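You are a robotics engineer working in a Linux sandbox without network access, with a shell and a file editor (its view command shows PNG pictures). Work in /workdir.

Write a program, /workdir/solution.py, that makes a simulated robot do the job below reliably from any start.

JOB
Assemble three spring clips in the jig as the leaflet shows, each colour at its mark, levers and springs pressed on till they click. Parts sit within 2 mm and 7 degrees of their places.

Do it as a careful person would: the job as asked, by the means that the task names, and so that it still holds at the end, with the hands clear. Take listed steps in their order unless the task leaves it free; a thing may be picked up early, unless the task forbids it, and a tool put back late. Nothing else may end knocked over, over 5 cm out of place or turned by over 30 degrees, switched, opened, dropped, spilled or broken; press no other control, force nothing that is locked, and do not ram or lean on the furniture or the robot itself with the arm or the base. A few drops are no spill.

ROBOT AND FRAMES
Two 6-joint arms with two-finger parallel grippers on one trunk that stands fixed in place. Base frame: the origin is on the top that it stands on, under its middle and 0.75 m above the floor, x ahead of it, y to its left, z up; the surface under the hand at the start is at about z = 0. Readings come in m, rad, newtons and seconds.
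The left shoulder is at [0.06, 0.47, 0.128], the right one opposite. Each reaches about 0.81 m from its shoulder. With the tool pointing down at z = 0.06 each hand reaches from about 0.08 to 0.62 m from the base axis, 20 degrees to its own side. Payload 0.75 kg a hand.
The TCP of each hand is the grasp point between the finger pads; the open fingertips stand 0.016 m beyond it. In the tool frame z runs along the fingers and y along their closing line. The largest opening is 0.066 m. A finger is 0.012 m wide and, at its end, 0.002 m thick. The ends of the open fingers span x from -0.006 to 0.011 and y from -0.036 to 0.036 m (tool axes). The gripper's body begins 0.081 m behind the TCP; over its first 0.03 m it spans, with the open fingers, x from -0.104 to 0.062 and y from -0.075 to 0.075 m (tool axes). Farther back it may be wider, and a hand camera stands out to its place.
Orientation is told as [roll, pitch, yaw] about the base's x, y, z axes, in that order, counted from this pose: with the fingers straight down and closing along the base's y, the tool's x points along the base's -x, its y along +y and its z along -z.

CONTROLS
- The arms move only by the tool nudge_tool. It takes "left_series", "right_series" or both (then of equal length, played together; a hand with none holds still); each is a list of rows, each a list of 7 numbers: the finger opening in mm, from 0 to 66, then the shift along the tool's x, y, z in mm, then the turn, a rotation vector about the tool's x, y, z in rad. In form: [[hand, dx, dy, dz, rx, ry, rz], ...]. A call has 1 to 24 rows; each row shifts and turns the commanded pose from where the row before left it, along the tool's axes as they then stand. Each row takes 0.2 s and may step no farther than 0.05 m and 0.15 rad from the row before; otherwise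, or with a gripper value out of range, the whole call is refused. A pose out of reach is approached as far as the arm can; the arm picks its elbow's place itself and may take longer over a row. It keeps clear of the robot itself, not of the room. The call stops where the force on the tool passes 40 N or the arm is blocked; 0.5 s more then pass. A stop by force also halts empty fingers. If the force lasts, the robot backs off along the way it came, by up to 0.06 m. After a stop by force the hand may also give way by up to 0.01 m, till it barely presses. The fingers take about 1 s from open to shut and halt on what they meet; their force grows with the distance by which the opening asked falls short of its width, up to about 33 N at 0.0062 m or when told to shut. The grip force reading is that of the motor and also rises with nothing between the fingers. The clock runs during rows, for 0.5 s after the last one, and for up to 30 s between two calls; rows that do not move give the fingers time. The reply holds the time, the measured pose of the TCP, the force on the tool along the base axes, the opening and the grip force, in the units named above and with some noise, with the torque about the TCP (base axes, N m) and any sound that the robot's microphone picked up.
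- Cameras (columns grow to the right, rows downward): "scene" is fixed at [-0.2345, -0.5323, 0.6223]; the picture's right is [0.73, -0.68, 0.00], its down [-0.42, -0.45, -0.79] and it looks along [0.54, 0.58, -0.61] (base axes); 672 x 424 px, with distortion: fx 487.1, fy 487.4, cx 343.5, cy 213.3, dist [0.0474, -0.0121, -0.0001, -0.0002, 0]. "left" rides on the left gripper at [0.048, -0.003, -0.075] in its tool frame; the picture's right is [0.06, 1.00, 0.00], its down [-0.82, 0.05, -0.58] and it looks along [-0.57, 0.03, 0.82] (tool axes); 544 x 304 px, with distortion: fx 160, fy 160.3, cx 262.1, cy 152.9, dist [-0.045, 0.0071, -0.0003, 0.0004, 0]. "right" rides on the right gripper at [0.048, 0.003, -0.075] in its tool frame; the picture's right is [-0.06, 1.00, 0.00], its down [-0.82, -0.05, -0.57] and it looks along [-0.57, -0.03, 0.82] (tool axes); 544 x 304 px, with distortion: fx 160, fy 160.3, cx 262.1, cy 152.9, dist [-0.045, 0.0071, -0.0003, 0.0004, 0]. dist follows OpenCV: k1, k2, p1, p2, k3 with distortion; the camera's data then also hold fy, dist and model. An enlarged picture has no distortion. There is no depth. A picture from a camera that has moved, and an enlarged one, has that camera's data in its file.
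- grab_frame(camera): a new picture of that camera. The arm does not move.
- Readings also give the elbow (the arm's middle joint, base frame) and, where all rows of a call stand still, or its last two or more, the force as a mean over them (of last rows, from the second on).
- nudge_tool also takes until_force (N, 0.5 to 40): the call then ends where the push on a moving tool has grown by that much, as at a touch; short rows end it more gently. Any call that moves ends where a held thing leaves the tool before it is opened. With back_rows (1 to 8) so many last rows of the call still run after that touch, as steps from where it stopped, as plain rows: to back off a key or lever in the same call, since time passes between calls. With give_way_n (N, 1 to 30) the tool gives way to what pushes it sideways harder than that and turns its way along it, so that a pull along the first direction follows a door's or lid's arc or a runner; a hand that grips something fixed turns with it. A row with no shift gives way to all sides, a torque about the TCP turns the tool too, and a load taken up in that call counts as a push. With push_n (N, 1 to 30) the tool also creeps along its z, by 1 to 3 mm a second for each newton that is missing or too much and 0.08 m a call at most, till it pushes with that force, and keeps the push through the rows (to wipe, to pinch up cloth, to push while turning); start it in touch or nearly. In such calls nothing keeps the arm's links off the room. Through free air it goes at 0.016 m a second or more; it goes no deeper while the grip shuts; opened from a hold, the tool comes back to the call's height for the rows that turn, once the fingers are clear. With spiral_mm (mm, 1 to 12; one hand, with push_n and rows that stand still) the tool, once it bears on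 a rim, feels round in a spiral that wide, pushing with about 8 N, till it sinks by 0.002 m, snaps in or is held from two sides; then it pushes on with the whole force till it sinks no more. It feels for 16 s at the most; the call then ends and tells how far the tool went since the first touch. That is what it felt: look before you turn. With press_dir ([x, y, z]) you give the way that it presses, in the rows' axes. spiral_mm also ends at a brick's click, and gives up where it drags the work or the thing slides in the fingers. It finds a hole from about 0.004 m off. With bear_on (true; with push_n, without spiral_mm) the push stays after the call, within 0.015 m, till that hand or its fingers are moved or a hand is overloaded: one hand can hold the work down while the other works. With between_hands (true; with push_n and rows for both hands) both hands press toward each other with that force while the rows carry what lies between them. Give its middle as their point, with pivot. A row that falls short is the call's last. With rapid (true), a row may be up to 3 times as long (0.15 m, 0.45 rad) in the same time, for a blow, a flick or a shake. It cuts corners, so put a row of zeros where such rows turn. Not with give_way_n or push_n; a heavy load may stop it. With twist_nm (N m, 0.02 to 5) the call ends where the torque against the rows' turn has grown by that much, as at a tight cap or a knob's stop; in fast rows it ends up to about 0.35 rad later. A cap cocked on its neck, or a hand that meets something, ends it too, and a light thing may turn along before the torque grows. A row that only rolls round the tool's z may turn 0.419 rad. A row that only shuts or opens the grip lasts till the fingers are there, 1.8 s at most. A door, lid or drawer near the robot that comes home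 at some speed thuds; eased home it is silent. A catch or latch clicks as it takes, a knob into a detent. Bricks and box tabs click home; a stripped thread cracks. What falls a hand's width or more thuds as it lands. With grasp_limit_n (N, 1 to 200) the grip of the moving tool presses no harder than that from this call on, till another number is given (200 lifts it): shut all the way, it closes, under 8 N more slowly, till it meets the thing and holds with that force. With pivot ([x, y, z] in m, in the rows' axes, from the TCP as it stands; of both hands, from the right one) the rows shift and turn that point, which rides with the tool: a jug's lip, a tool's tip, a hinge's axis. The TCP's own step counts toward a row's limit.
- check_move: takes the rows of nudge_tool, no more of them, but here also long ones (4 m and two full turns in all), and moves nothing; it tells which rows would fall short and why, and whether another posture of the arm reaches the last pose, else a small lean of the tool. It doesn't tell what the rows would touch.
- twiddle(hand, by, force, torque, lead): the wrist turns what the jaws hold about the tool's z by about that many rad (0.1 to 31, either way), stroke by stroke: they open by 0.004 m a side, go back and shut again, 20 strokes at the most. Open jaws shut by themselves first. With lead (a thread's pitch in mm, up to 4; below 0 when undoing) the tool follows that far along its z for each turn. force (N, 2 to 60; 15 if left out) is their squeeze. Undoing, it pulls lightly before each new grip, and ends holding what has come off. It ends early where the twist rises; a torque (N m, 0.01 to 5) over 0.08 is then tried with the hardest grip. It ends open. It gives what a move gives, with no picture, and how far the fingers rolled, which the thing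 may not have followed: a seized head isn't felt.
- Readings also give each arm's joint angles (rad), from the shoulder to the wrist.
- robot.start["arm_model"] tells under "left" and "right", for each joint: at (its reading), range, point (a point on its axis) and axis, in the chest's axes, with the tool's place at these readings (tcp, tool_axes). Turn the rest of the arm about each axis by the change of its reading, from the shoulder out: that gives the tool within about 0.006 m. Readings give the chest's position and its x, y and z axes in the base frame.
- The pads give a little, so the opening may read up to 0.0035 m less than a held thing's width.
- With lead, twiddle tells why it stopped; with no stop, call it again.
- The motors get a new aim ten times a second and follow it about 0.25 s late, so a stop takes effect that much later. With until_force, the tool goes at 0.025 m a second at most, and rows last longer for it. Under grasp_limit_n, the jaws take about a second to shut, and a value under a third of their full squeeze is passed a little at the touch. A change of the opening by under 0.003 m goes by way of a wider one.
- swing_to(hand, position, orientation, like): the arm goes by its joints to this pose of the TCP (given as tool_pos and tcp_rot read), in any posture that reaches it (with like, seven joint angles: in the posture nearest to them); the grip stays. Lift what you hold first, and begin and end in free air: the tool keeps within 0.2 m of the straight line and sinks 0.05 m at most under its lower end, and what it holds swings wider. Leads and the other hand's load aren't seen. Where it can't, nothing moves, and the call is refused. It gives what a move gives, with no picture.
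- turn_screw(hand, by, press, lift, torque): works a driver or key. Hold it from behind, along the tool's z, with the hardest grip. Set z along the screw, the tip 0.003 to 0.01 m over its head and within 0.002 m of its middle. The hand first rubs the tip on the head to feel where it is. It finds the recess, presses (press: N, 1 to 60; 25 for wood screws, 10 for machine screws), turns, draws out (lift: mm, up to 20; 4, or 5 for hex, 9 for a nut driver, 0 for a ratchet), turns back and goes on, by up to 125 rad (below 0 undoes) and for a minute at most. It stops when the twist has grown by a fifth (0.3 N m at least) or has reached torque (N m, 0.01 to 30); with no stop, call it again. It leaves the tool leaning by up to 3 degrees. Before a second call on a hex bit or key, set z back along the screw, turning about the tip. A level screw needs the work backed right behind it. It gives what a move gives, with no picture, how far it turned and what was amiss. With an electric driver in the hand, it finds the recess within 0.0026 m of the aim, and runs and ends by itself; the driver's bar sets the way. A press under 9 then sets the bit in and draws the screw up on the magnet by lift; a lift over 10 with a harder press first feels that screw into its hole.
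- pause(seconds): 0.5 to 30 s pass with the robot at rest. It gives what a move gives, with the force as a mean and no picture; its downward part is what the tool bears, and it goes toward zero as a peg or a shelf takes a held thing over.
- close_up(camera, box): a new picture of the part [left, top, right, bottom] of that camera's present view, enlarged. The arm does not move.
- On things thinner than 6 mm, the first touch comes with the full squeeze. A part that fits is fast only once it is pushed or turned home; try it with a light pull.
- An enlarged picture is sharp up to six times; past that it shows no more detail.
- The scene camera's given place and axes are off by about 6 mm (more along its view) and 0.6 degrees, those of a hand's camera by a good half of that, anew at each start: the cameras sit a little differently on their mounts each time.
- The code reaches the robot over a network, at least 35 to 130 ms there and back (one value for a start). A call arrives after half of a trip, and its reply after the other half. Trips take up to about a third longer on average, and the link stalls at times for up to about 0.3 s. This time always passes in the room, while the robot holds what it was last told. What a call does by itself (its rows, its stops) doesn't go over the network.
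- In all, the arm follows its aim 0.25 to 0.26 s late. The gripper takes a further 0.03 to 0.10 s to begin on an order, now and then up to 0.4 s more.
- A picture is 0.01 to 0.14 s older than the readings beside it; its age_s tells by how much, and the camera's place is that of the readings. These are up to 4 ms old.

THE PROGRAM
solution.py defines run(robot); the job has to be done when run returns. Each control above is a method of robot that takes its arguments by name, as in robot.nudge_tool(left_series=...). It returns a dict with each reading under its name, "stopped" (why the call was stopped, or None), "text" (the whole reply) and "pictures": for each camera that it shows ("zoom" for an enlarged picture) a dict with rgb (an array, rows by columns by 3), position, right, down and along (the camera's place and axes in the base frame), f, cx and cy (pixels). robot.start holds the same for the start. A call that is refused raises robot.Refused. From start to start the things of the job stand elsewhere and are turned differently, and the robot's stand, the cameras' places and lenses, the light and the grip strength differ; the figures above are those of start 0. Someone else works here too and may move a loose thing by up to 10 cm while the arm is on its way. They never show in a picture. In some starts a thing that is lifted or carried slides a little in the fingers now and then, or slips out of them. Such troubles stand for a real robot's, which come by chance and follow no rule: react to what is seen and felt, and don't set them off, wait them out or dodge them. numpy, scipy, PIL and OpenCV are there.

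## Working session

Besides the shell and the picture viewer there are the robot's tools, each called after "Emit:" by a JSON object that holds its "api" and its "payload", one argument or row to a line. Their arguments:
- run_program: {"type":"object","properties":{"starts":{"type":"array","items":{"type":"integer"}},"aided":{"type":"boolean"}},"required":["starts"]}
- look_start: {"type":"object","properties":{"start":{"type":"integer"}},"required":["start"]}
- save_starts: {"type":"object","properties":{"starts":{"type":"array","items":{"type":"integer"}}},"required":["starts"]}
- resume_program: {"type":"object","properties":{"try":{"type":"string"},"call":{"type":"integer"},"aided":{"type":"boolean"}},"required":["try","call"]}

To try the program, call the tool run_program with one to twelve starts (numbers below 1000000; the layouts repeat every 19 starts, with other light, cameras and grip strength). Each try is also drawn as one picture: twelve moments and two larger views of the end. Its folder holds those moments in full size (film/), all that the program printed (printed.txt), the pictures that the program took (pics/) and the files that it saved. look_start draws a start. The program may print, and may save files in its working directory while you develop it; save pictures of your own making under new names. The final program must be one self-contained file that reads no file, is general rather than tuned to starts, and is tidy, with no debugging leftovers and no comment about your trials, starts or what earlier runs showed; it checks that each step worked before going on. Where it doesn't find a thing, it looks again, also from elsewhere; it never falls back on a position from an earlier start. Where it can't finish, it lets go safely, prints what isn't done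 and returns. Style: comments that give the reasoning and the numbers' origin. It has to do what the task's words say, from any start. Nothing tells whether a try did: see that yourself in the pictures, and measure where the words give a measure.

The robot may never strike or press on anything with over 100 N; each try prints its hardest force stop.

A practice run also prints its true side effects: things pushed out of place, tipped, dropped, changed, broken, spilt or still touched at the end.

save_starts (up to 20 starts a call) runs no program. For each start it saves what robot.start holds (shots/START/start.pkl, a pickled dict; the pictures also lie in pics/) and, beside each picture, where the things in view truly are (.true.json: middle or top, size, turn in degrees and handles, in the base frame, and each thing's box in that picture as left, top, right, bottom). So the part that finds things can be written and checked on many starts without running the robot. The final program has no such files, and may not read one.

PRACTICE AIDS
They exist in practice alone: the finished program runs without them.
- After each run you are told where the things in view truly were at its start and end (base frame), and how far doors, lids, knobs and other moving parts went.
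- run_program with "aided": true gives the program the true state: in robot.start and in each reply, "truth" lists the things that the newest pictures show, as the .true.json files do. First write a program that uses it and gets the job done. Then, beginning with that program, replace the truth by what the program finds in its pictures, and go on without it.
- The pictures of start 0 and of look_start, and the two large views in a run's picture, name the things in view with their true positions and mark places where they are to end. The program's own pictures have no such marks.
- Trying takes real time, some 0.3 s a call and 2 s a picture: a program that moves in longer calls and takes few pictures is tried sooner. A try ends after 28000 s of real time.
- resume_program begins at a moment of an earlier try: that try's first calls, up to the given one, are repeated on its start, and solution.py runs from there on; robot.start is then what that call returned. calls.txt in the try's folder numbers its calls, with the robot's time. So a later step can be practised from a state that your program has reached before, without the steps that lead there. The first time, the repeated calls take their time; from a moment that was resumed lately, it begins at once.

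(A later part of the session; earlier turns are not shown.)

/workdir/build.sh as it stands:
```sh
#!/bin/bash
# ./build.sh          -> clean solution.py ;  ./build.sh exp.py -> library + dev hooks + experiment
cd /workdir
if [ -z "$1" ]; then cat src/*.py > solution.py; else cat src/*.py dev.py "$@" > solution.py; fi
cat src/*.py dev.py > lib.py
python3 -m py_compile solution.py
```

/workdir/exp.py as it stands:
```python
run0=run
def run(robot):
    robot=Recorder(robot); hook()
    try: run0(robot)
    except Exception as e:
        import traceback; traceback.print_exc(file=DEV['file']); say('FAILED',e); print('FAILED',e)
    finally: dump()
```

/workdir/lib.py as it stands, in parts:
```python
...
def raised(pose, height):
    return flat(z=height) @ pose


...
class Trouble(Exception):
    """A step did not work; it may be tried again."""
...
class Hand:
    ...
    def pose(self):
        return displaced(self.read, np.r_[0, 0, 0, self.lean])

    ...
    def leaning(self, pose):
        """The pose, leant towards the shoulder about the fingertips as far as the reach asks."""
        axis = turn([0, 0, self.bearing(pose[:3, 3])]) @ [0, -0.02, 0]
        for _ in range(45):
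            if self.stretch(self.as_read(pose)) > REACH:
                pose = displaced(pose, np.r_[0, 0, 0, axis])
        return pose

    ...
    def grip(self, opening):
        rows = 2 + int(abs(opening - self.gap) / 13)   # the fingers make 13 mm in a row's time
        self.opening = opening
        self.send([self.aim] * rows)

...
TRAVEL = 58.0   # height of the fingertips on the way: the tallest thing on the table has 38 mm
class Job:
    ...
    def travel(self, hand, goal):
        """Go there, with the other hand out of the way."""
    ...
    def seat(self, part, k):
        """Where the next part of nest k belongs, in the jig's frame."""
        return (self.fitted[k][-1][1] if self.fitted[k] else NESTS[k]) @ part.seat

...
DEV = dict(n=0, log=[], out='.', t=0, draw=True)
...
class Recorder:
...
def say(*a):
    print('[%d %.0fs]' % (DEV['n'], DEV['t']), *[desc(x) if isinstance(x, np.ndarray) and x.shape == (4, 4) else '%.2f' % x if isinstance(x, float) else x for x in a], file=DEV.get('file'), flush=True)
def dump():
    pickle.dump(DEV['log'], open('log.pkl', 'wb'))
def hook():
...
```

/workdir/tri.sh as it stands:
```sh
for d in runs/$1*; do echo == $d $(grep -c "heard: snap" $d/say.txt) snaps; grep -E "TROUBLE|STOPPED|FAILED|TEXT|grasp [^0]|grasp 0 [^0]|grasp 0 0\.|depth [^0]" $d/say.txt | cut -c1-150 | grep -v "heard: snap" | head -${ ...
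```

Emit:
{"api": "run_program", "payload": {
  "starts": [100,101,102,103,104,105,106,107,108,109,110,111]
}}

```text
start 100: the program ran to its end; ended at 727 s after 508 calls; force stops 0; side effects: none; picture: runs/031_start100/film.png
truly, at the start (base frame, m): large clip base middle [0.321, 0.269, 0.021], turned -27.0 degrees; large clip base middle [0.298, 0.227, 0.021], turned 148.0 degrees; large clip base middle [0.28, 0.181, 0.021], turned -31.0 degrees; red clip lever middle [0.154, -0.196, 0.017], turned -23.0 degrees; large clip spring middle [0.348, 0.043, 0.006], turned -169.0 degrees; yellow clip lever middle [0.125, -0.237, 0.017], turned -17.0 degrees; large clip spring middle [0.347, -0.149, 0.006], turned -64.0 degrees; blue clip lever middle [0.16, -0.148, 0.017], turned 162.0 degrees; large clip spring middle [0.3, -0.177, 0.006], turned -85.0 degrees; leaflet middle [0.544, -0.014, 0.133], turned -80.0 degrees; ribbed parts board middle [0.3, 0.225, 0.008], turned -119.0 degrees; ribbed parts board middle [0.146, -0.194, 0.008], turned -110.0 degrees; brass thumb nut middle [0.245, 0.45, 0.009], turned 90.0 degrees; brass thumb nut middle [0.18, 0.45, 0.009], turned 90.0 degrees; thick black washer middle [0.41, 0.463, 0.016], turned -90.0 degrees; copper sprue bush middle [0.41, 0.515, 0.019], turned -90.0 degrees
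truly, at the end (base frame, m): large clip base middle [0.232, 0.0, 0.026], turned 0.0 degrees; large clip base middle [0.231, 0.063, 0.026], turned 0.0 degrees; large clip base middle [0.231, -0.062, 0.026], turned 0.0 degrees; red clip lever middle [0.227, 0.063, 0.027], turned 0.0 degrees; large clip spring middle [0.218, 0.063, 0.026], turned 0.0 degrees; yellow clip lever middle [0.227, 0.0, 0.027], turned 0.0 degrees; large clip spring middle [0.219, 0.0, 0.026], turned -180.0 degrees; blue clip lever middle [0.227, -0.062, 0.027], turned 0.0 degrees; large clip spring middle [0.218, -0.062, 0.026], turned 0.0 degrees; ribbed parts board middle [0.3, 0.225, 0.008], turned -119.0 degrees; ribbed parts board middle [0.146, -0.194, 0.008], turned -110.0 degrees; brass thumb nut middle [0.245, 0.45, 0.009], turned 90.0 degrees; brass thumb nut middle [0.18, 0.45, 0.009], turned 90.0 degrees; brass core insert middle [0.25, 0.525, 0.008], turned -80.0 degrees; black core insert middle [0.18, 0.525, 0.008], turned -87.0 degrees; thick black washer middle [0.41, 0.463, 0.016], turned -90.0 degrees
All three clips are assembled.

start 101: the program ran to its end; ended at 862 s after 571 calls; force stops 0; side effects: none; picture: runs/031_start101/film.png
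truly, at the start (base frame, m): large clip base middle [0.333, 0.224, 0.021], turned 6.0 degrees; large clip base middle [0.336, 0.176, 0.021], turned -179.0 degrees; large clip base middle [0.346, 0.128, 0.021], turned 2.0 degrees; red clip lever middle [0.241, -0.276, 0.017], turned -33.0 degrees; large clip spring middle [0.353, -0.047, 0.006], turned 6.0 degrees; yellow clip lever middle [0.206, -0.311, 0.017], turned -27.0 degrees; large clip spring middle [0.356, -0.095, 0.006], turned -36.0 degrees; blue clip lever middle [0.256, -0.23, 0.017], turned 152.0 degrees; large clip spring middle [0.49, -0.243, 0.006], turned 24.0 degrees; ribbed parts board middle [0.234, -0.272, 0.008], turned -120.0 degrees; ribbed parts board middle [0.338, 0.176, 0.008], turned -86.0 degrees; leaflet middle [0.539, 0.02, 0.133], turned -93.0 degrees; brass thumb nut middle [0.295, 0.4, 0.009], turned 90.0 degrees; brass thumb nut middle [0.23, 0.4, 0.009], turned 90.0 degrees; thick black washer middle [0.46, 0.413, 0.016], turned -90.0 degrees; copper sprue bush middle [0.46, 0.465, 0.019], turned -90.0 degrees
truly, at the end (base frame, m): large clip base middle [0.281, 0.012, 0.026], turned 0.0 degrees; large clip base middle [0.281, -0.05, 0.026], turned 0.0 degrees; large clip base middle [0.281, -0.112, 0.026], turned 0.0 degrees; red clip lever middle [0.277, 0.012, 0.027], turned 0.0 degrees; large clip spring middle [0.268, 0.012, 0.026], turned 180.0 degrees; yellow clip lever middle [0.277, -0.05, 0.027], turned 0.0 degrees; large clip spring middle [0.268, -0.112, 0.026], turned 178.0 degrees; blue clip lever middle [0.277, -0.112, 0.027], turned 0.0 degrees; large clip spring middle [0.268, -0.05, 0.026], turned 180.0 degrees; ribbed parts board middle [0.234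, -0.272, 0.008], turned -120.0 degrees; brass thumb nut middle [0.23, 0.4, 0.009], turned 90.0 degrees; brass thumb nut middle [0.295, 0.4, 0.009], turned 90.0 degrees; ribbed parts board middle [0.338, 0.176, 0.008], turned -86.0 degrees; black core insert middle [0.23, 0.475, 0.008], turned -87.0 degrees; brass core insert middle [0.3, 0.475, 0.008], turned -80.0 degrees; brass core insert middle [0.23, 0.535, 0.008], turned -85.0 degrees
All three clips are assembled.

start 102: the program ran to its end; ended at 738 s after 511 calls; force stops 0; side effects: none; picture: runs/031_start102/film.png
truly, at the start (base frame, m): large clip base middle [0.176, 0.277, 0.021], turned -21.0 degrees; large clip base middle [0.157, 0.234, 0.021], turned 154.0 degrees; large clip base middle [0.143, 0.187, 0.021], turned -25.0 degrees; red clip lever middle [0.359, -0.231, 0.017], turned -5.0 degrees; large clip spring middle [0.389, 0.018, 0.006], turned -65.0 degrees; yellow clip lever middle [0.344, -0.278, 0.017], turned 1.0 degrees; large clip spring middle [0.364, -0.116, 0.006], turned 1.0 degrees; blue clip lever middle [0.35, -0.182, 0.017], turned -180.0 degrees; large clip spring middle [0.446, -0.054, 0.006], turned -65.0 degrees; ribbed parts board middle [0.351, -0.23, 0.008], turned -92.0 degrees; leaflet middle [0.581, -0.051, 0.133], turned -86.0 degrees; ribbed parts board middle [0.159, 0.232, 0.008], turned -113.0 degrees; brass thumb nut middle [0.295, 0.45, 0.009], turned 90.0 degrees; thick black washer middle [0.46, 0.463, 0.016], turned -90.0 degrees; brass thumb nut middle [0.23, 0.45, 0.009], turned 90.0 degrees; copper sprue bush middle [0.46, 0.515, 0.019], turned -90.0 degrees
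truly, at the end (base frame, m): large clip base middle [0.281, 0.063, 0.026], turned 0.0 degrees; large clip base middle [0.281, 0.0, 0.026], turned 0.0 degrees; large clip base middle [0.281, -0.062, 0.026], turned 0.0 degrees; red clip lever middle [0.276, 0.063, 0.027], turned 0.0 degrees; large clip spring middle [0.268, 0.063, 0.026], turned -180.0 degrees; yellow clip lever middle [0.277, 0.0, 0.027], turned -1.0 degrees; large clip spring middle [0.268, -0.062, 0.026], turned 180.0 degrees; blue clip lever middle [0.277, -0.062, 0.027], turned 0.0 degrees; large clip spring middle [0.268, 0.0, 0.026], turned 176.0 degrees; ribbed parts board middle [0.159, 0.232, 0.008], turned -113.0 degrees; ribbed parts board middle [0.351, -0.23, 0.008], turned -92.0 degrees; brass thumb nut middle [0.23, 0.45, 0.009], turned 90.0 degrees; brass thumb nut middle [0.295, 0.45, 0.009], turned 90.0 degrees; black core insert middle [0.23, 0.525, 0.008], turned -87.0 degrees; brass core insert middle [0.3, 0.525, 0.008], turned -80.0 degrees; thick black washer middle [0.46, 0.463, 0.016], turned -90.0 degrees
All three clips are assembled.

start 103: the program ran to its end; ended at 682 s after 469 calls; force stops 0; side effects: none; picture: runs/031_start103/film.png
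truly, at the start (base frame, m): large clip base middle [0.201, 0.25, 0.021], turned -7.0 degrees; large clip base middle [0.193, 0.202, 0.021], turned 168.0 degrees; large clip base middle [0.191, 0.154, 0.021], turned -11.0 degrees; red clip lever middle [0.321, -0.294, 0.017], turned 25.0 degrees; large clip spring middle [0.316, 0.166, 0.006], turned 175.0 degrees; yellow clip lever middle [0.332, -0.342, 0.017], turned 31.0 degrees; large clip spring middle [0.434, -0.205, 0.006], turned 104.0 degrees; blue clip lever middle [0.29, -0.256, 0.017], turned -150.0 degrees; large clip spring middle [0.445, -0.339, 0.006], turned 55.0 degrees; leaflet middle [0.509, 0.047, 0.133], turned -101.0 degrees; ribbed parts board middle [0.196, 0.202, 0.008], turned -99.0 degrees; ribbed parts board middle [0.314, -0.297, 0.008], turned -62.0 degrees; brass thumb nut middle [0.295, 0.4, 0.009], turned 90.0 degrees; brass thumb nut middle [0.23, 0.4, 0.009], turned 90.0 degrees; thick black washer middle [0.46, 0.413, 0.016], turned -90.0 degrees; brass core insert middle [0.3, 0.475, 0.008], turned -80.0 degrees
truly, at the end (base frame, m): large clip base middle [0.282, 0.013, 0.026], turned 0.0 degrees; large clip base middle [0.281, -0.05, 0.026], turned 0.0 degrees; large clip base middle [0.281, -0.113, 0.026], turned 0.0 degrees; red clip lever middle [0.277, 0.012, 0.027], turned 0.0 degrees; large clip spring middle [0.268, -0.05, 0.026], turned 180.0 degrees; yellow clip lever middle [0.277, -0.051, 0.027], turned 0.0 degrees; large clip spring middle [0.269, 0.013, 0.026], turned -178.0 degrees; blue clip lever middle [0.277, -0.113, 0.027], turned 0.0 degrees; large clip spring middle [0.268, -0.112, 0.026], turned 180.0 degrees; ribbed parts board middle [0.314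, -0.297, 0.008], turned -62.0 degrees; ribbed parts board middle [0.196, 0.202, 0.008], turned -99.0 degrees; brass thumb nut middle [0.23, 0.4, 0.009], turned 90.0 degrees; brass thumb nut middle [0.295, 0.4, 0.009], turned 90.0 degrees; black core insert middle [0.23, 0.475, 0.008], turned -87.0 degrees; brass core insert middle [0.3, 0.475, 0.008], turned -80.0 degrees; brass core insert middle [0.23, 0.535, 0.008], turned -85.0 degrees
All three clips are assembled.

start 104: the program ran to its end; ended at 618 s after 434 calls; force stops 0; side effects: none; picture: runs/031_start104/film.png
truly, at the start (base frame, m): large clip base middle [0.272, 0.224, 0.021], turned 13.0 degrees; large clip base middle [0.281, 0.177, 0.021], turned -172.0 degrees; large clip base middle [0.296, 0.13, 0.021], turned 9.0 degrees; red clip lever middle [0.219, -0.28, 0.017], turned 26.0 degrees; large clip spring middle [0.407, 0.136, 0.006], turned -75.0 degrees; yellow clip lever middle [0.231, -0.328, 0.017], turned 32.0 degrees; large clip spring middle [0.378, -0.247, 0.006], turned 6.0 degrees; blue clip lever middle [0.187, -0.243, 0.017], turned -149.0 degrees; large clip spring middle [0.329, -0.234, 0.006], turned -31.0 degrees; ribbed parts board middle [0.283, 0.177, 0.008], turned -79.0 degrees; leaflet middle [0.543, 0.075, 0.133], turned -88.0 degrees; ribbed parts board middle [0.212, -0.284, 0.008], turned -61.0 degrees; brass thumb nut middle [0.295, 0.4, 0.009], turned 90.0 degrees; brass thumb nut middle [0.23, 0.4, 0.009], turned 90.0 degrees; thick black washer middle [0.46, 0.413, 0.016], turned -90.0 degrees; brass core insert middle [0.3, 0.475, 0.008], turned -80.0 degrees
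truly, at the end (base frame, m): large clip base middle [0.281, 0.012, 0.026], turned 0.0 degrees; large clip base middle [0.282, -0.05, 0.026], turned 0.0 degrees; large clip base middle [0.281, -0.112, 0.026], turned 0.0 degrees; red clip lever middle [0.277, 0.012, 0.027], turned 0.0 degrees; large clip spring middle [0.268, 0.012, 0.026], turned -179.0 degrees; yellow clip lever middle [0.277, -0.05, 0.027], turned 0.0 degrees; large clip spring middle [0.268, -0.112, 0.026], turned -178.0 degrees; blue clip lever middle [0.277, -0.112, 0.027], turned 0.0 degrees; large clip spring middle [0.269, -0.05, 0.026], turned 0.0 degrees; ribbed parts board middle [0.212, -0.284, 0.008], turned -61.0 degrees; brass thumb nut middle [0.23, 0.4, 0.009], turned 90.0 degrees; ribbed parts board middle [0.283, 0.177, 0.008], turned -79.0 degrees; brass thumb nut middle [0.295, 0.4, 0.009], turned 90.0 degrees; black core insert middle [0.23, 0.475, 0.008], turned -87.0 degrees; brass core insert middle [0.3, 0.475, 0.008], turned -80.0 degrees; brass core insert middle [0.23, 0.535, 0.008], turned -85.0 degrees
All three clips are assembled.

start 105: the program ran to its end; ended at 719 s after 482 calls; force stops 0; side effects: none; picture: runs/031_start105/film.png
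truly, at the start (base frame, m): large clip base middle [0.314, 0.222, 0.021], turned -31.0 degrees; large clip base middle [0.287, 0.183, 0.021], turned 144.0 degrees; large clip base middle [0.265, 0.139, 0.021], turned -35.0 degrees; red clip lever middle [0.176, -0.3, 0.017], turned -14.0 degrees; large clip spring middle [0.401, 0.066, 0.006], turned 130.0 degrees; yellow clip lever middle [0.154, -0.344, 0.017], turned -8.0 degrees; blue clip lever middle [0.175, -0.251, 0.017], turned 171.0 degrees; large clip spring middle [0.387, -0.204, 0.006], turned 149.0 degrees; ribbed parts board middle [0.289, 0.181, 0.008], turned -123.0 degrees; leaflet middle [0.596, 0.008, 0.133], turned -81.0 degrees; ribbed parts board middle [0.168, -0.298, 0.008], turned -101.0 degrees; brass thumb nut middle [0.295, 0.4, 0.009], turned 90.0 degrees; brass thumb nut middle [0.23, 0.4, 0.009], turned 90.0 degrees; brass core insert middle [0.3, 0.475, 0.008], turned -80.0 degrees; copper sprue bush middle [0.46, 0.465, 0.019], turned -90.0 degrees
truly, at the end (base frame, m): large clip base middle [0.281, -0.112, 0.026], turned 0.0 degrees; large clip base middle [0.281, 0.012, 0.026], turned -1.0 degrees; large clip base middle [0.281, -0.05, 0.026], turned 0.0 degrees; red clip lever middle [0.277, 0.012, 0.027], turned -1.0 degrees; large clip spring middle [0.268, 0.012, 0.026], turned 0.0 degrees; yellow clip lever middle [0.277, -0.05, 0.027], turned 0.0 degrees; large clip spring middle [0.268, -0.112, 0.026], turned 0.0 degrees; blue clip lever middle [0.277, -0.112, 0.027], turned 0.0 degrees; large clip spring middle [0.268, -0.05, 0.026], turned 0.0 degrees; ribbed parts board middle [0.168, -0.298, 0.008], turned -101.0 degrees; brass thumb nut middle [0.23,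 0.4, 0.009], turned 90.0 degrees; ribbed parts board middle [0.289, 0.181, 0.008], turned -123.0 degrees; brass thumb nut middle [0.295, 0.4, 0.009], turned 90.0 degrees; black core insert middle [0.23, 0.475, 0.008], turned -87.0 degrees; brass core insert middle [0.3, 0.475, 0.008], turned -80.0 degrees; brass core insert middle [0.23, 0.535, 0.008], turned -85.0 degrees
All three clips are assembled.

start 106: the program ran to its end; ended at 600 s after 424 calls; force stops 0; side effects: none; picture: runs/031_start106/film.png
truly, at the start (base frame, m): large clip base middle [0.188, 0.22, 0.021], turned -23.0 degrees; large clip base middle [0.167, 0.177, 0.021], turned 152.0 degrees; large clip base middle [0.151, 0.13, 0.021], turned -27.0 degrees; red clip lever middle [0.216, -0.315, 0.017], turned 28.0 degrees; large clip spring middle [0.264, 0.14, 0.006], turned 74.0 degrees; yellow clip lever middle [0.23, -0.362, 0.017], turned 34.0 degrees; large clip spring middle [0.327, -0.061, 0.006], turned 136.0 degrees; blue clip lever middle [0.182, -0.279, 0.017], turned -147.0 degrees; large clip spring middle [0.17, -0.195, 0.006], turned -151.0 degrees; leaflet middle [0.521, 0.004, 0.133], turned -73.0 degrees; ribbed parts board middle [0.169, 0.175, 0.008], turned -115.0 degrees; ribbed parts board middle [0.209, -0.319, 0.008], turned -59.0 degrees; brass thumb nut middle [0.245, 0.4, 0.009], turned 90.0 degrees; brass thumb nut middle [0.18, 0.4, 0.009], turned 90.0 degrees; thick black washer middle [0.41, 0.413, 0.016], turned -90.0 degrees; copper sprue bush middle [0.41, 0.465, 0.019], turned -90.0 degrees
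truly, at the end (base frame, m): large clip base middle [0.231, 0.013, 0.026], turned 0.0 degrees; large clip base middle [0.231, -0.05, 0.026], turned 0.0 degrees; large clip base middle [0.231, -0.112, 0.026], turned 0.0 degrees; red clip lever middle [0.227, 0.013, 0.027], turned 1.0 degrees; large clip spring middle [0.218, 0.012, 0.026], turned 0.0 degrees; yellow clip lever middle [0.227, -0.05, 0.027], turned 0.0 degrees; large clip spring middle [0.219, -0.112, 0.026], turned -180.0 degrees; blue clip lever middle [0.227, -0.112, 0.027], turned 0.0 degrees; large clip spring middle [0.218, -0.05, 0.026], turned 180.0 degrees; ribbed parts board middle [0.209, -0.319, 0.008], turned -59.0 degrees; brass thumb nut middle [0.245, 0.4, 0.009], turned 90.0 degrees; brass thumb nut middle [0.18, 0.4, 0.009], turned 90.0 degrees; ribbed parts board middle [0.169, 0.175, 0.008], turned -115.0 degrees; brass core insert middle [0.25, 0.475, 0.008], turned -80.0 degrees; black core insert middle [0.18, 0.475, 0.008], turned -87.0 degrees; thick black washer middle [0.41, 0.413, 0.016], turned -90.0 degrees
All three clips are assembled.

start 107: the program ran to its end; ended at 820 s after 568 calls; force stops 0; side effects: none; picture: runs/031_start107/film.png
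truly, at the start (base frame, m): large clip base middle [0.22, 0.226, 0.021], turned -23.0 degrees; large clip base middle [0.199, 0.183, 0.021], turned 152.0 degrees; large clip base middle [0.184, 0.136, 0.021], turned -27.0 degrees; red clip lever middle [0.165, -0.302, 0.017], turned -36.0 degrees; large clip spring middle [0.364, 0.164, 0.006], turned -94.0 degrees; yellow clip lever middle [0.128, -0.335, 0.017], turned -30.0 degrees; large clip spring middle [0.409, -0.224, 0.006], turned 55.0 degrees; blue clip lever middle [0.182, -0.256, 0.017], turned 149.0 degrees; large clip spring middle [0.374, -0.287, 0.006], turned -117.0 degrees; ribbed parts board middle [0.201, 0.181, 0.008], turned -115.0 degrees; leaflet middle [0.561, -0.081, 0.133], turned -91.0 degrees; ribbed parts board middle [0.158, -0.297, 0.008], turned -123.0 degrees; brass thumb nut middle [0.295, 0.4, 0.009], turned 90.0 degrees; brass thumb nut middle [0.23, 0.4, 0.009], turned 90.0 degrees; thick black washer middle [0.46, 0.413, 0.016], turned -90.0 degrees; brass core insert middle [0.3, 0.475, 0.008], turned -80.0 degrees
truly, at the end (base frame, m): large clip base middle [0.281, 0.013, 0.026], turned 0.0 degrees; large clip base middle [0.281, -0.05, 0.026], turned 0.0 degrees; large clip base middle [0.281, -0.112, 0.026], turned 0.0 degrees; red clip lever middle [0.277, 0.013, 0.027], turned 0.0 degrees; large clip spring middle [0.268, 0.013, 0.026], turned 1.0 degrees; yellow clip lever middle [0.277, -0.05, 0.027], turned 0.0 degrees; large clip spring middle [0.268, -0.05, 0.026], turned 180.0 degrees; blue clip lever middle [0.277, -0.112, 0.027], turned -1.0 degrees; large clip spring middle [0.268, -0.112, 0.026], turned -1.0 degrees; ribbed parts board middle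 [0.158, -0.297, 0.008], turned -123.0 degrees; ribbed parts board middle [0.201, 0.181, 0.008], turned -115.0 degrees; brass thumb nut middle [0.23, 0.4, 0.009], turned 90.0 degrees; brass thumb nut middle [0.295, 0.4, 0.009], turned 90.0 degrees; black core insert middle [0.23, 0.475, 0.008], turned -87.0 degrees; brass core insert middle [0.3, 0.475, 0.008], turned -80.0 degrees; brass core insert middle [0.23, 0.535, 0.008], turned -85.0 degrees
All three clips are assembled.

start 108: the program ran to its end; ended at 771 s after 537 calls; force stops 0; side effects: none; picture: runs/031_start108/film.png
truly, at the start (base frame, m): large clip base middle [0.368, 0.296, 0.021], turned -13.0 degrees; large clip base middle [0.354, 0.25, 0.021], turned 162.0 degrees; large clip base middle [0.347, 0.202, 0.021], turned -17.0 degrees; red clip lever middle [0.309, -0.198, 0.017], turned 23.0 degrees; large clip spring middle [0.373, 0.007, 0.006], turned -98.0 degrees; yellow clip lever middle [0.318, -0.247, 0.017], turned 29.0 degrees; large clip spring middle [0.435, 0.003, 0.006], turned 33.0 degrees; blue clip lever middle [0.279, -0.16, 0.017], turned -152.0 degrees; large clip spring middle [0.394, -0.246, 0.006], turned 178.0 degrees; ribbed parts board middle [0.357, 0.249, 0.008], turned -105.0 degrees; ribbed parts board middle [0.301, -0.202, 0.008], turned -64.0 degrees; leaflet middle [0.602, 0.061, 0.133], turned -87.0 degrees; brass thumb nut middle [0.295, 0.5, 0.009], turned 90.0 degrees; brass thumb nut middle [0.23, 0.5, 0.009], turned 90.0 degrees; thick black washer middle [0.46, 0.513, 0.016], turned -90.0 degrees; copper sprue bush middle [0.46, 0.565, 0.019], turned -90.0 degrees
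truly, at the end (base frame, m): large clip base middle [0.281, 0.05, 0.026], turned 0.0 degrees; large clip base middle [0.281, 0.112, 0.026], turned 0.0 degrees; large clip base middle [0.281, -0.012, 0.026], turned 0.0 degrees; red clip lever middle [0.277, 0.112, 0.027], turned 0.0 degrees; large clip spring middle [0.268, 0.112, 0.026], turned 0.0 degrees; yellow clip lever middle [0.277, 0.05, 0.027], turned 0.0 degrees; large clip spring middle [0.268, 0.05, 0.026], turned -180.0 degrees; blue clip lever middle [0.277, -0.012, 0.027], turned 0.0 degrees; large clip spring middle [0.268, -0.012, 0.026], turned 0.0 degrees; ribbed parts board middle [0.301, -0.202, 0.008], turned -64.0 degrees; ribbed parts board middle [0.357, 0.249, 0.008], turned -105.0 degrees; brass thumb nut middle [0.23, 0.5, 0.009], turned 90.0 degrees; brass thumb nut middle [0.295, 0.5, 0.009], turned 90.0 degrees; black core insert middle [0.23, 0.575, 0.008], turned -87.0 degrees; brass core insert middle [0.3, 0.575, 0.008], turned -80.0 degrees; brass core insert middle [0.23, 0.635, 0.008], turned -85.0 degrees
All three clips are assembled.

start 109: the program ran to its end; ended at 867 s after 561 calls; force stops 0; side effects: none; picture: runs/031_start109/film.png
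truly, at the start (base frame, m): large clip base middle [0.218, 0.261, 0.021], turned 16.0 degrees; large clip base middle [0.229, 0.214, 0.021], turned -169.0 degrees; large clip base middle [0.247, 0.169, 0.021], turned 12.0 degrees; red clip lever middle [0.158, -0.138, 0.017], turned 4.0 degrees; large clip spring middle [0.432, 0.055, 0.006], turned 24.0 degrees; yellow clip lever middle [0.151, -0.187, 0.017], turned 10.0 degrees; large clip spring middle [0.344, -0.127, 0.006], turned 141.0 degrees; blue clip lever middle [0.142, -0.092, 0.017], turned -171.0 degrees; large clip spring middle [0.431, -0.078, 0.006], turned 1.0 degrees; leaflet middle [0.592, -0.076, 0.133], turned -83.0 degrees; ribbed parts board middle [0.232, 0.214, 0.008], turned -76.0 degrees; thick black washer middle [0.46, 0.463, 0.016], turned -90.0 degrees; brass thumb nut middle [0.295, 0.45, 0.009], turned 90.0 degrees; ribbed parts board middle [0.15, -0.139, 0.008], turned -83.0 degrees; copper sprue bush middle [0.46, 0.515, 0.019], turned -90.0 degrees; brass thumb nut middle [0.23, 0.45, 0.009], turned 90.0 degrees
truly, at the end (base frame, m): large clip base middle [0.281, 0.063, 0.026], turned 0.0 degrees; large clip base middle [0.281, 0.0, 0.026], turned 0.0 degrees; large clip base middle [0.281, -0.062, 0.026], turned 0.0 degrees; red clip lever middle [0.276, 0.063, 0.027], turned 0.0 degrees; large clip spring middle [0.268, 0.063, 0.026], turned -179.0 degrees; yellow clip lever middle [0.277, 0.0, 0.027], turned 0.0 degrees; large clip spring middle [0.268, -0.062, 0.026], turned 0.0 degrees; blue clip lever middle [0.277, -0.062, 0.027], turned 0.0 degrees; large clip spring middle [0.268, 0.0, 0.026], turned 179.0 degrees; ribbed parts board middle [0.232, 0.214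, 0.008], turned -76.0 degrees; ribbed parts board middle [0.15, -0.139, 0.008], turned -83.0 degrees; brass thumb nut middle [0.295, 0.45, 0.009], turned 90.0 degrees; brass core insert middle [0.3, 0.525, 0.008], turned -80.0 degrees; thick black washer middle [0.46, 0.463, 0.016], turned -90.0 degrees; brass core insert middle [0.23, 0.585, 0.008], turned -85.0 degrees; black core insert middle [0.3, 0.585, 0.008], turned -98.0 degrees
All three clips are assembled.

start 110: the program ran to its end; ended at 581 s after 410 calls; force stops 0; side effects: none; picture: runs/031_start110/film.png
truly, at the start (base frame, m): large clip base middle [0.135, 0.18, 0.021], turned 24.0 degrees; large clip base middle [0.152, 0.136, 0.021], turned -161.0 degrees; large clip base middle [0.176, 0.093, 0.021], turned 20.0 degrees; red clip lever middle [0.333, -0.301, 0.017], turned 26.0 degrees; large clip spring middle [0.37, -0.046, 0.006], turned -17.0 degrees; yellow clip lever middle [0.345, -0.349, 0.017], turned 32.0 degrees; large clip spring middle [0.407, -0.102, 0.006], turned -142.0 degrees; blue clip lever middle [0.301, -0.264, 0.017], turned -149.0 degrees; large clip spring middle [0.305, -0.193, 0.006], turned -143.0 degrees; ribbed parts board middle [0.326, -0.305, 0.008], turned -61.0 degrees; ribbed parts board middle [0.154, 0.136, 0.008], turned -68.0 degrees; leaflet middle [0.575, -0.083, 0.133], turned -90.0 degrees; brass thumb nut middle [0.295, 0.4, 0.009], turned 90.0 degrees; brass thumb nut middle [0.23, 0.4, 0.009], turned 90.0 degrees; thick black washer middle [0.46, 0.413, 0.016], turned -90.0 degrees; brass core insert middle [0.3, 0.475, 0.008], turned -80.0 degrees
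truly, at the end (base frame, m): large clip base middle [0.281, -0.05, 0.026], turned 0.0 degrees; large clip base middle [0.281, -0.112, 0.026], turned 0.0 degrees; large clip base middle [0.281, 0.012, 0.026], turned 0.0 degrees; red clip lever middle [0.277, 0.012, 0.027], turned 0.0 degrees; large clip spring middle [0.268, 0.012, 0.026], turned 180.0 degrees; yellow clip lever middle [0.277, -0.05, 0.027], turned 0.0 degrees; large clip spring middle [0.268, -0.05, 0.026], turned 0.0 degrees; blue clip lever middle [0.277, -0.112, 0.027], turned 0.0 degrees; large clip spring middle [0.268, -0.112, 0.026], turned 180.0 degrees; ribbed parts board middle [0.326, -0.305, 0.008], turned -61.0 degrees; brass thumb nut middle [0.23, 0.4, 0.009], turned 90.0 degrees; brass thumb nut middle [0.295, 0.4, 0.009], turned 90.0 degrees; ribbed parts board middle [0.154, 0.136, 0.008], turned -68.0 degrees; black core insert middle [0.23, 0.475, 0.008], turned -87.0 degrees; brass core insert middle [0.3, 0.475, 0.008], turned -80.0 degrees; brass core insert middle [0.23, 0.535, 0.008], turned -85.0 degrees
All three clips are assembled.

start 111: the program ran to its end; ended at 618 s after 442 calls; force stops 0; side effects: none; picture: runs/031_start111/film.png
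truly, at the start (base frame, m): large clip base middle [0.198, 0.26, 0.021], turned 7.0 degrees; large clip base middle [0.202, 0.212, 0.021], turned -178.0 degrees; large clip base middle [0.212, 0.164, 0.021], turned 3.0 degrees; red clip lever middle [0.187, -0.306, 0.017], turned -1.0 degrees; large clip spring middle [0.361, -0.016, 0.006], turned -21.0 degrees; yellow clip lever middle [0.176, -0.354, 0.017], turned 5.0 degrees; large clip spring middle [0.292, -0.188, 0.006], turned 30.0 degrees; blue clip lever middle [0.175, -0.259, 0.017], turned -176.0 degrees; large clip spring middle [0.279, -0.273, 0.006], turned -157.0 degrees; ribbed parts board middle [0.204, 0.212, 0.008], turned -85.0 degrees; ribbed parts board middle [0.179, -0.306, 0.008], turned -88.0 degrees; leaflet middle [0.572, -0.14, 0.133], turned -93.0 degrees; brass thumb nut middle [0.295, 0.4, 0.009], turned 90.0 degrees; brass thumb nut middle [0.23, 0.4, 0.009], turned 90.0 degrees; thick black washer middle [0.46, 0.413, 0.016], turned -90.0 degrees; brass core insert middle [0.3, 0.475, 0.008], turned -80.0 degrees
truly, at the end (base frame, m): large clip base middle [0.281, 0.012, 0.026], turned 0.0 degrees; large clip base middle [0.281, -0.051, 0.026], turned 0.0 degrees; large clip base middle [0.281, -0.113, 0.026], turned 0.0 degrees; red clip lever middle [0.277, 0.012, 0.027], turned 1.0 degrees; large clip spring middle [0.268, 0.012, 0.026], turned -179.0 degrees; yellow clip lever middle [0.277, -0.05, 0.027], turned 0.0 degrees; large clip spring middle [0.268, -0.05, 0.026], turned 0.0 degrees; blue clip lever middle [0.277, -0.113, 0.027], turned 0.0 degrees; large clip spring middle [0.268, -0.112, 0.026], turned -180.0 degrees; ribbed parts board middle [0.179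, -0.306, 0.008], turned -88.0 degrees; ribbed parts board middle [0.204, 0.212, 0.008], turned -85.0 degrees; brass thumb nut middle [0.23, 0.4, 0.009], turned 90.0 degrees; brass thumb nut middle [0.295, 0.4, 0.009], turned 90.0 degrees; black core insert middle [0.23, 0.475, 0.008], turned -87.0 degrees; brass core insert middle [0.3, 0.475, 0.008], turned -80.0 degrees; brass core insert middle [0.23, 0.535, 0.008], turned -85.0 degrees
All three clips are assembled.
```

```bash
cd /workdir; bash tri.sh 031; grep -h SLID runs/031*/say.txt | cut -c1-170
```

```text
== runs/031_start100 6 snaps
[291 402s] TROUBLE the yellow lever has slid too far in the fingers
== runs/031_start101 6 snaps
[469 695s] grasp 0 0.50
== runs/031_start102 6 snaps
[449 635s] grasp 0 0.10
== runs/031_start103 6 snaps
[283 416s] grasp 0 0.50
== runs/031_start104 6 snaps
[291 404s] grasp 0 0.20
== runs/031_start105 6 snaps
[49 78s] TROUBLE the base has slid too far in the fingers
[263 380s] grasp 1 0
== runs/031_start106 6 snaps
== runs/031_start107 6 snaps
[100 142s] TROUBLE the base is no longer where it was
[345 487s] grasp 1 0
== runs/031_start108 6 snaps
[464 670s] TROUBLE the spring has slid too far in the fingers
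== runs/031_start109 6 snaps
== runs/031_start110 6 snaps
== runs/031_start111 6 snaps
[273 382s] grasp 0 0.20
[291 402s] SLID (1.78 0.00 -0.95 | 0.0 -0.1 0.0) (11.05 -2.28 -1.16 | 0.4 -0.2 -14.3) 24.40
[45 71s] SLID (4.36 0.00 -1.53 | 0.0 0.5 0.0) (1.94 0.00 -3.57 | 0.1 0.5 0.2) 21.30
[311 454s] SLID (0.58 0.00 -1.90 | 0.0 -0.3 0.0) (3.88 -0.52 -1.27 | 0.2 -0.5 6.7) 27.00
[240 350s] SLID (0.25 0.00 -0.21 | 0.0 -0.3 0.0) (2.51 0.09 -0.41 | 0.8 -1.2 -1.7) 27.30
```

```bash
cd /workdir; grep -n -B12 -A25 "TROUBLE" runs/031_start108/say.txt | cut -c1-170; grep -h "SLID\|slipped" runs/02[3-9]*/say.txt runs/030*/say.txt | cut -c1-150
```

```text
287-[433 619s] located spring left (436.96 0.92 3.91 | 0.0 0.0 32.3)
288-[434 619s] leaflet (517.09 -17.63 -1.58 | 0.0 0.0 2.0) 101.60
289-[435 619s] depth 0
290-[435 619s] grasp 0 0
291-[438 628s]   fit spring 0.81 (8.35 -7.11 -37.01 | -9.0 -1.2 -0.7)
292-[440 629s]   fit spring 0.90 (4.90 -1.15 -10.19 | -7.6 -0.9 0.8)
293-[447 642s]   settle True 7 calls 13s [-1.4 -1.1 -5.3] -> [-0.43  0.14 -0.5   0.16  1.47  2.95]
294-[449 643s]   fit spring 0.92 (3.39 -0.92 -6.20 | -6.8 -0.8 0.3)
295-[457 659s]   settle True 8 calls 17s [-0.4  0.  -1.3] -> [ 0.41 -0.59  0.3  -6.71 -4.41 -1.03]
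296-[459 660s]   fit spring 0.86 (3.09 0.54 -4.95 | -6.3 -0.8 -0.1)
297-[460 662s] held (2.97 0.00 -1.14 | 0.0 -0.8 0.0) 12.00
298-[464 670s]   fit spring 0.91 (2.62 -0.04 -1.15 | 0.1 -0.7 -0.1)
299:[464 670s] TROUBLE the spring has slid too far in the fingers
300-[468 676s]   settle True 2 calls 2s [-2.2 -0.3 -6.8] -> [-1.17  0.93 -0.2  -0.38 -0.25 -1.23]
301-[475 682s]   fit spring 0.96 (1.68 -0.23 -96.44 | 0.2 -0.3 0.2)
302-[475 682s]   identify 0.96 0.45 [1.488 1.391 1.27 ]
303-[475 682s] located spring left (179.59 -40.34 -1.05 | 0.0 0.0 0.1)
304-[476 682s] leaflet
305-[477 682s] depth 0
306-[477 682s] grasp 0 0
307-[479 684s]   fit spring 0.91 (2.66 -0.57 -34.84 | -0.1 -0.0 0.1)
308-[481 686s]   fit spring 0.83 (3.00 -0.09 -12.65 | -0.1 -0.0 0.0)
309-[485 693s]   settle True 4 calls 7s [ 0.  -0.1 -7.7] -> [ 0.2   0.45 -0.45  0.39  0.47  1.65]
310-[487 694s]   fit spring 0.91 (2.57 1.63 -4.60 | 0.4 0.1 0.1)
311-[492 705s]   settle True 5 calls 11s [-0.4  1.6  0.4] -> [-0.41 -0.15  0.49  5.3   1.06  1.7 ]
312-[494 705s]   fit spring 0.94 (2.47 -0.32 -4.70 | 0.3 0.0 0.1)
313-[495 707s] held (2.35 0.00 -5.10 | 0.0 0.1 0.0) 12.00
314-[498 710s]   fit spring 0.88 (2.71 0.03 -5.10 | 0.1 0.2 0.1)
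315-[498 710s]   jig 0.78 (283.87 48.56 18.04 | -0.0 -0.0 -0.2)
316-[498 710s]   fit lever 0.92 (12.24 1.22 -29.30 | 0.3 0.1 0.1)
317-[498 710s] part in seat (-1.17 -1.06 29.08 | -0.2 0.0 0.0)
318-[502 720s]   settle True 4 calls 9s [  1.3   0.8 -16.8] -> [ 0.62  1.31 -1.08 -0.9  -1.36 -0.86]
319-[503 720s]   fit spring 0.92 (2.81 0.01 -5.10 | 0.1 0.1 -0.1)
320-[503 720s]   jig 0.75 (284.04 48.78 17.81 | 0.0 -0.1 -0.2)
321-[503 720s]   fit lever 0.88 (11.76 1.82 -13.81 | 0.1 0.0 0.0)
322-[503 720s] part in seat (-0.54 -1.79 13.61 | 0.1 0.1 -0.1)
323-[517 741s]   settle True 14 calls 21s [ 0.7  1.5 -3.3] -> [ 0.06  0.35 -0.31  3.51  0.74  0.59]
324-[519 742s]   fit spring 0.87 (2.84 0.07 -5.10 | 0.3 0.1 0.1)
[149 218s] SLID (1.41 0.00 -0.35 | 0.0 -0.2 0.0) (3.62 0.14 -0.20 | 0.1 -0.2 -3.9) 26.60
[37 56s] SLID (5.34 -0.00 -0.95 | 0.0 -0.1 0.0) (4.12 0.02 -3.29 | -0.2 1.0 0.4) 21.20
[231 364s] SLID (0.14 -0.00 0.07 | 0.0 0.0 0.0) (1.25 -0.50 -0.23 | -0.3 -0.9 3.3) 27.30
[315 456s] SLID (1.13 0.00 -8.02 | 0.0 -0.1 0.0) (4.43 -0.33 -8.01 | -0.1 -0.1 -0.5) 12.20
[123 176s] SLID (4.90 -0.00 -0.44 | 0.0 -0.1 0.0) (7.41 -0.01 -0.64 | -0.3 -0.3 -0.2) 21.80
[233 346s] SLID (-0.08 0.00 -0.66 | 0.0 -0.1 0.0) (10.87 -2.15 -1.02 | -0.1 -0.5 -12.5) 24.40
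[164 246s] SLID (-0.16 0.00 -0.44 | 0.0 -0.0 0.0) (1.90 -0.12 -0.67 | -0.0 -0.6 0.1) 27.00
[375 585s] SLID (0.92 0.00 -6.56 | 0.0 0.1 0.0) (3.34 -0.08 -6.56 | 0.1 0.1 0.2) 11.90
[259 363s] SLID (0.77 0.00 -5.09 | 0.0 -0.3 0.0) (3.67 0.01 -5.07 | 0.1 -0.3 0.3) 12.00
[163 249s] SLID (6.08 0.00 -0.62 | 0.0 -0.1 0.0) (3.69 -0.08 -1.69 | -0.2 -2.6 -0.0) 21.70
[138 172s] SLID (0.20 0.00 -0.06 | 0.0 -0.1 0.0) (2.17 0.38 -0.47 | 0.1 -0.5 -5.5) 27.30
[52 77s] SLID (6.15 0.00 -0.37 | 0.0 -0.3 0.0) (2.69 -0.01 -1.64 | -0.2 -1.6 0.3) 21.60
[208 292s] SLID (-0.68 0.00 -0.09 | 0.0 0.3 0.0) (3.24 0.34 -1.00 | -0.2 -0.3 -6.6) 27.10
[287 403s] SLID (1.88 0.00 -4.68 | 0.0 -0.2 0.0) (-0.23 -0.03 -4.69 | 0.0 -0.1 0.1) 12.00
[208 302s] SLID (-0.15 0.00 -0.88 | 0.0 -0.2 0.0) (1.82 0.03 -1.53 | 0.4 -1.6 -1.3) 27.00
[42 63s] SLID (6.03 0.00 -0.89 | 0.0 0.1 0.0) (4.26 0.04 -2.75 | -0.1 1.7 0.2) 21.70
[189 262s] SLID (0.21 0.00 -0.46 | 0.0 -0.1 0.0) (2.79 0.38 -0.78 | -0.2 -1.0 -6.0) 27.20
[531 884s] SLID (3.45 0.20 -5.44 | -0.0 -0.9 2.3) (3.53 -0.49 -5.45 | -3.8 -0.9 0.6) 11.90
[168 240s] SLID (0.61 0.00 -0.32 | 0.0 0.0 0.0) (0.04 -0.42 0.58 | 2.0 -0.5 3.6) 27.70
[148 208s] SLID (5.47 0.00 -1.05 | 0.0 -0.0 0.0) (3.39 0.02 -5.50 | -0.2 2.0 0.2) 21.30
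[322 468s] SLID (0.13 0.00 -1.00 | 0.0 -0.6 0.0) (3.22 0.00 -0.98 | 0.1 -1.0 -0.8) 26.80
[136 191s] SLID (5.84 0.00 -0.98 | 0.0 0.1 0.0) (4.08 0.04 -3.00 | -0.3 2.1 0.3) 21.90
[51 87s] SLID (5.40 0.00 -0.44 | 0.0 0.1 0.0) (4.29 0.03 -2.30 | -0.2 1.3 0.5) 21.60
[112 155s] SLID (6.17 0.00 -1.31 | 0.0 0.1 0.0) (4.22 -0.11 -2.91 | -0.4 1.6 -0.1) 21.70
[153 218s] SLID (4.76 0.00 -0.63 | 0.0 -0.1 0.0) (3.10 0.02 -2.97 | 0.0 1.6 0.3) 21.70
[213 288s] SLID (-0.41 0.00 -0.32 | 0.0 0.1 0.0) (1.73 0.36 -0.54 | -0.3 -0.6 -4.8) 27.10
[254 337s] SLID (1.17 0.00 -0.19 | 0.0 -0.3 0.0) (9.32 1.25 -0.51 | -0.3 -0.2 8.6) 24.10
[148 205s] SLID (6.38 0.00 -1.35 | 0.0 0.2 0.0) (3.99 0.04 -3.62 | -0.2 2.4 0.4) 21.30
[233 325s] SLID (1.09 0.00 -0.59 | 0.0 -0.3 0.0) (4.76 -0.11 -0.84 | -0.1 -0.9 1.3) 26.50
[48 68s] SLID (6.65 0.00 -1.20 | 0.0 0.0 0.0) (4.72 0.06 -2.62 | -0.1 1.5 0.4) 21.70
[181 244s] SLID (1.44 0.00 -0.64 | 0.0 -0.1 0.0) (9.02 -1.49 -0.88 | 0.3 -0.0 -9.6) 23.90
[371 507s] SLID (-0.18 0.00 -0.62 | 0.0 -0.1 0.0) (2.31 0.41 -0.69 | -0.0 -0.4 -5.5) 27.20
```

```bash
cd /workdir; cat > t_q.py <<'E'
import glob,re,collections,numpy as np
Q=collections.defaultdict(list)
for f in sorted(glob.glob('runs/02[6-9]*/say.txt')+glob.glob('runs/03*/say.txt')):
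    L=open(f).read().split('\n')
    for i,l in enumerate(L[:-2]):
        m=re.search(r'\]\s+fit (\w+) ([\d.]+)',l)
        if m:
            nxt=L[i+1]
            kind='identify' if 'identify' in nxt else 'inspect' if re.search(r'(base|lever|spring) in seat',nxt) else 'below' if 'part in seat' in nxt else 'held' if re.search(r'\]\s+jig |SLID',nxt) else 'refind'
            if kind=='identify' and 'located' not in L[i+2]: kind='identify-no'
            Q[kind,m[1]].append((float(m[2]),f[5:-8],l[:12]))
        m=re.search(r'\]\s+(jig|cal) ([\d.]+)',l)
        if m: Q[m[1],''].append((float(m[2]),f[5:-8],l[:12]))
for k in sorted(Q):
    v=sorted(Q[k]); q=np.array([a[0] for a in v])
    print(k,len(q),np.percentile(q,[5,50,95]).round(2),'low',q[:8], 'high' if 'no' in k[0] else '', q[-5:] if 'no' in k[0] else '')
for k in Q:
    if k[0] in('inspect','held','below'): print(k,[a for a in sorted(Q[k]) if a[0]<.62][:6])
E
python3 t_q.py
```

```text
('below', 'base') 570 [0.56 0.79 0.93] low [0.41 0.43 0.43 0.43 0.44 0.46 0.48 0.48]  
('below', 'lever') 457 [0.84 0.96 0.99] low [0.13 0.16 0.28 0.36 0.45 0.54 0.56 0.57]  
('cal', '') 112 [0.81 0.86 0.94] low [0.8  0.8  0.8  0.8  0.8  0.81 0.81 0.81]  
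('held', 'base') 550 [0.75 0.85 0.91] low [0.68 0.68 0.68 0.69 0.69 0.7  0.71 0.71]  
('held', 'lever') 572 [0.91 0.97 0.99] low [0.85 0.86 0.86 0.86 0.87 0.87 0.87 0.88]  
('held', 'spring') 457 [0.84 0.93 0.97] low [0.64 0.7  0.7  0.73 0.75 0.76 0.79 0.8 ]  
('identify', 'base') 217 [0.78 0.87 0.94] low [0.71 0.71 0.74 0.74 0.75 0.75 0.76 0.77]  
('identify', 'lever') 183 [0.9  0.99 1.  ] low [0.82 0.87 0.87 0.88 0.89 0.89 0.9  0.9 ]  
('identify', 'spring') 142 [0.72 0.87 1.  ] low [0.66 0.66 0.67 0.71 0.71 0.72 0.72 0.72]  
('identify-no', 'base') 10 [0.29 0.37 0.41] low [0.29 0.29 0.32 0.35 0.36 0.38 0.39 0.4 ] high [0.38 0.39 0.4  0.4  0.41]
('identify-no', 'lever') 41 [0.25 0.33 0.97] low [0.23 0.24 0.25 0.26 0.26 0.26 0.27 0.28] high [0.93 0.96 0.97 0.98 0.98]
('identify-no', 'spring') 15 [0.24 0.43 0.66] low [0.09 0.31 0.32 0.32 0.34 0.38 0.39 0.43] high [0.57 0.58 0.65 0.65 0.67]
('inspect', 'base') 167 [0.74 0.82 0.86] low [0.24 0.24 0.25 0.71 0.72 0.72 0.73 0.73]  
('inspect', 'lever') 156 [0.93 0.98 0.99] low [0.33 0.38 0.41 0.91 0.91 0.92 0.92 0.93]  
('inspect', 'spring') 260 [0.8 1.  1. ] low [0.2  0.22 0.26 0.34 0.39 0.53 0.76 0.77]  
('jig', '') 2278 [0.6  0.75 0.86] low [0.39 0.41 0.42 0.42 0.42 0.42 0.43 0.43]  
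('refind', 'base') 740 [0.77 0.86 0.92] low [0.   0.01 0.03 0.68 0.69 0.69 0.69 0.69]  
('refind', 'lever') 626 [0.94 0.98 0.99] low [0.32 0.32 0.88 0.9  0.91 0.92 0.92 0.92]  
('refind', 'other') 336 [0.8  0.86 0.94] low [0.49 0.51 0.52 0.52 0.7  0.79 0.79 0.8 ]  
('refind', 'spring') 516 [0.78 0.9  1.  ] low [0.02 0.17 0.18 0.64 0.67 0.68 0.69 0.7 ]  
('held', 'base') []
('inspect', 'base') [(0.24, '028_start16', '[87 122s]   '), (0.24, '030_start44', '[195 255s]  '), (0.25, '031_start107', '[104 147s]  ')]
('held', 'lever') []
('below', 'base') [(0.41, '030_start49', '[302 410s]  '), (0.43, '028_start16', '[244 346s]  '), (0.43, '029_start59', '[273 380s]  '), (0.43, '031_start106', '[213 308s]  '), (0.44, '027_start22', '[273 416s]  '), (0.46, '031_start108', '[331 466s]  ')]
('inspect', 'lever') [(0.33, '027_start33', '[338 495s]  '), (0.38, '027_start25', '[307 460s]  '), (0.41, '028_start38', '[251 357s]  ')]
('held', 'spring') []
('below', 'lever') [(0.13, '027_start21', '[345 556s]  '), (0.16, '027_start21', '[337 539s]  '), (0.28, '027_start21', '[335 536s]  '), (0.36, '028_start10', '[420 634s]  '), (0.45, '027_start36', '[295 411s]  '), (0.54, '027_start22', '[320 483s]  ')]
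('inspect', 'spring') [(0.2, '027_start32', '[390 564s]  '), (0.22, '028_start38', '[324 474s]  '), (0.26, '028_start25', '[289 410s]  '), (0.34, '027_start21', '[304 480s]  '), (0.39, '027_start21', '[308 486s]  '), (0.53, '027_start21', '[349 563s]  ')]
```

```bash
cd /workdir; cat > exp_drop.py <<'E'
# practice only: let parts fall on the way, to exercise the recovery code
run0=run
def run(robot):
    robot=Recorder(robot); hook()
    rng=np.random.default_rng(int(abs(robot.start['left_tool_pos'][0])*1e5))
    todo={'base':int(rng.integers(3)),'lever':int(rng.integers(3)),'spring':int(rng.integers(3))}
    ins=Job.insert
    def insert(self,hand,part,k):
        kind=part.name.split()[-1]
        if todo.get(kind)==k:
            del todo[kind]
            goal=hand.jig @ self.seat(part,k) @ inv(hand.held)
            s=rng.uniform(0.1,0.8)
            line=hand.line(raised(hand.pose,TRAVEL-hand.pose[2,3]),raised(goal,TRAVEL-goal[2,3]))
            self.travel(hand,hand.leaning(line[int(s*len(line))]))
            say('DROP',kind,s,hand.pose)
            hand.grip(part.width+8); hand.grip(0); hand.aim,hand.astray=hand.read,True
            r=hand.robot.grab_frame(camera=hand.side)
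            say('TRUTH',[t for t in r.get('truth',[]) if kind in str(t)])
            raise Trouble('dropped for practice')
        return ins(self,hand,part,k)
    Job.insert=insert
    try: run0(robot)
    except Exception as e:
        import traceback; traceback.print_exc(file=DEV['file']); say('FAILED',e); print('FAILED',e)
    finally: dump()
E
./build.sh exp_drop.py
```

```text
(no output)
```

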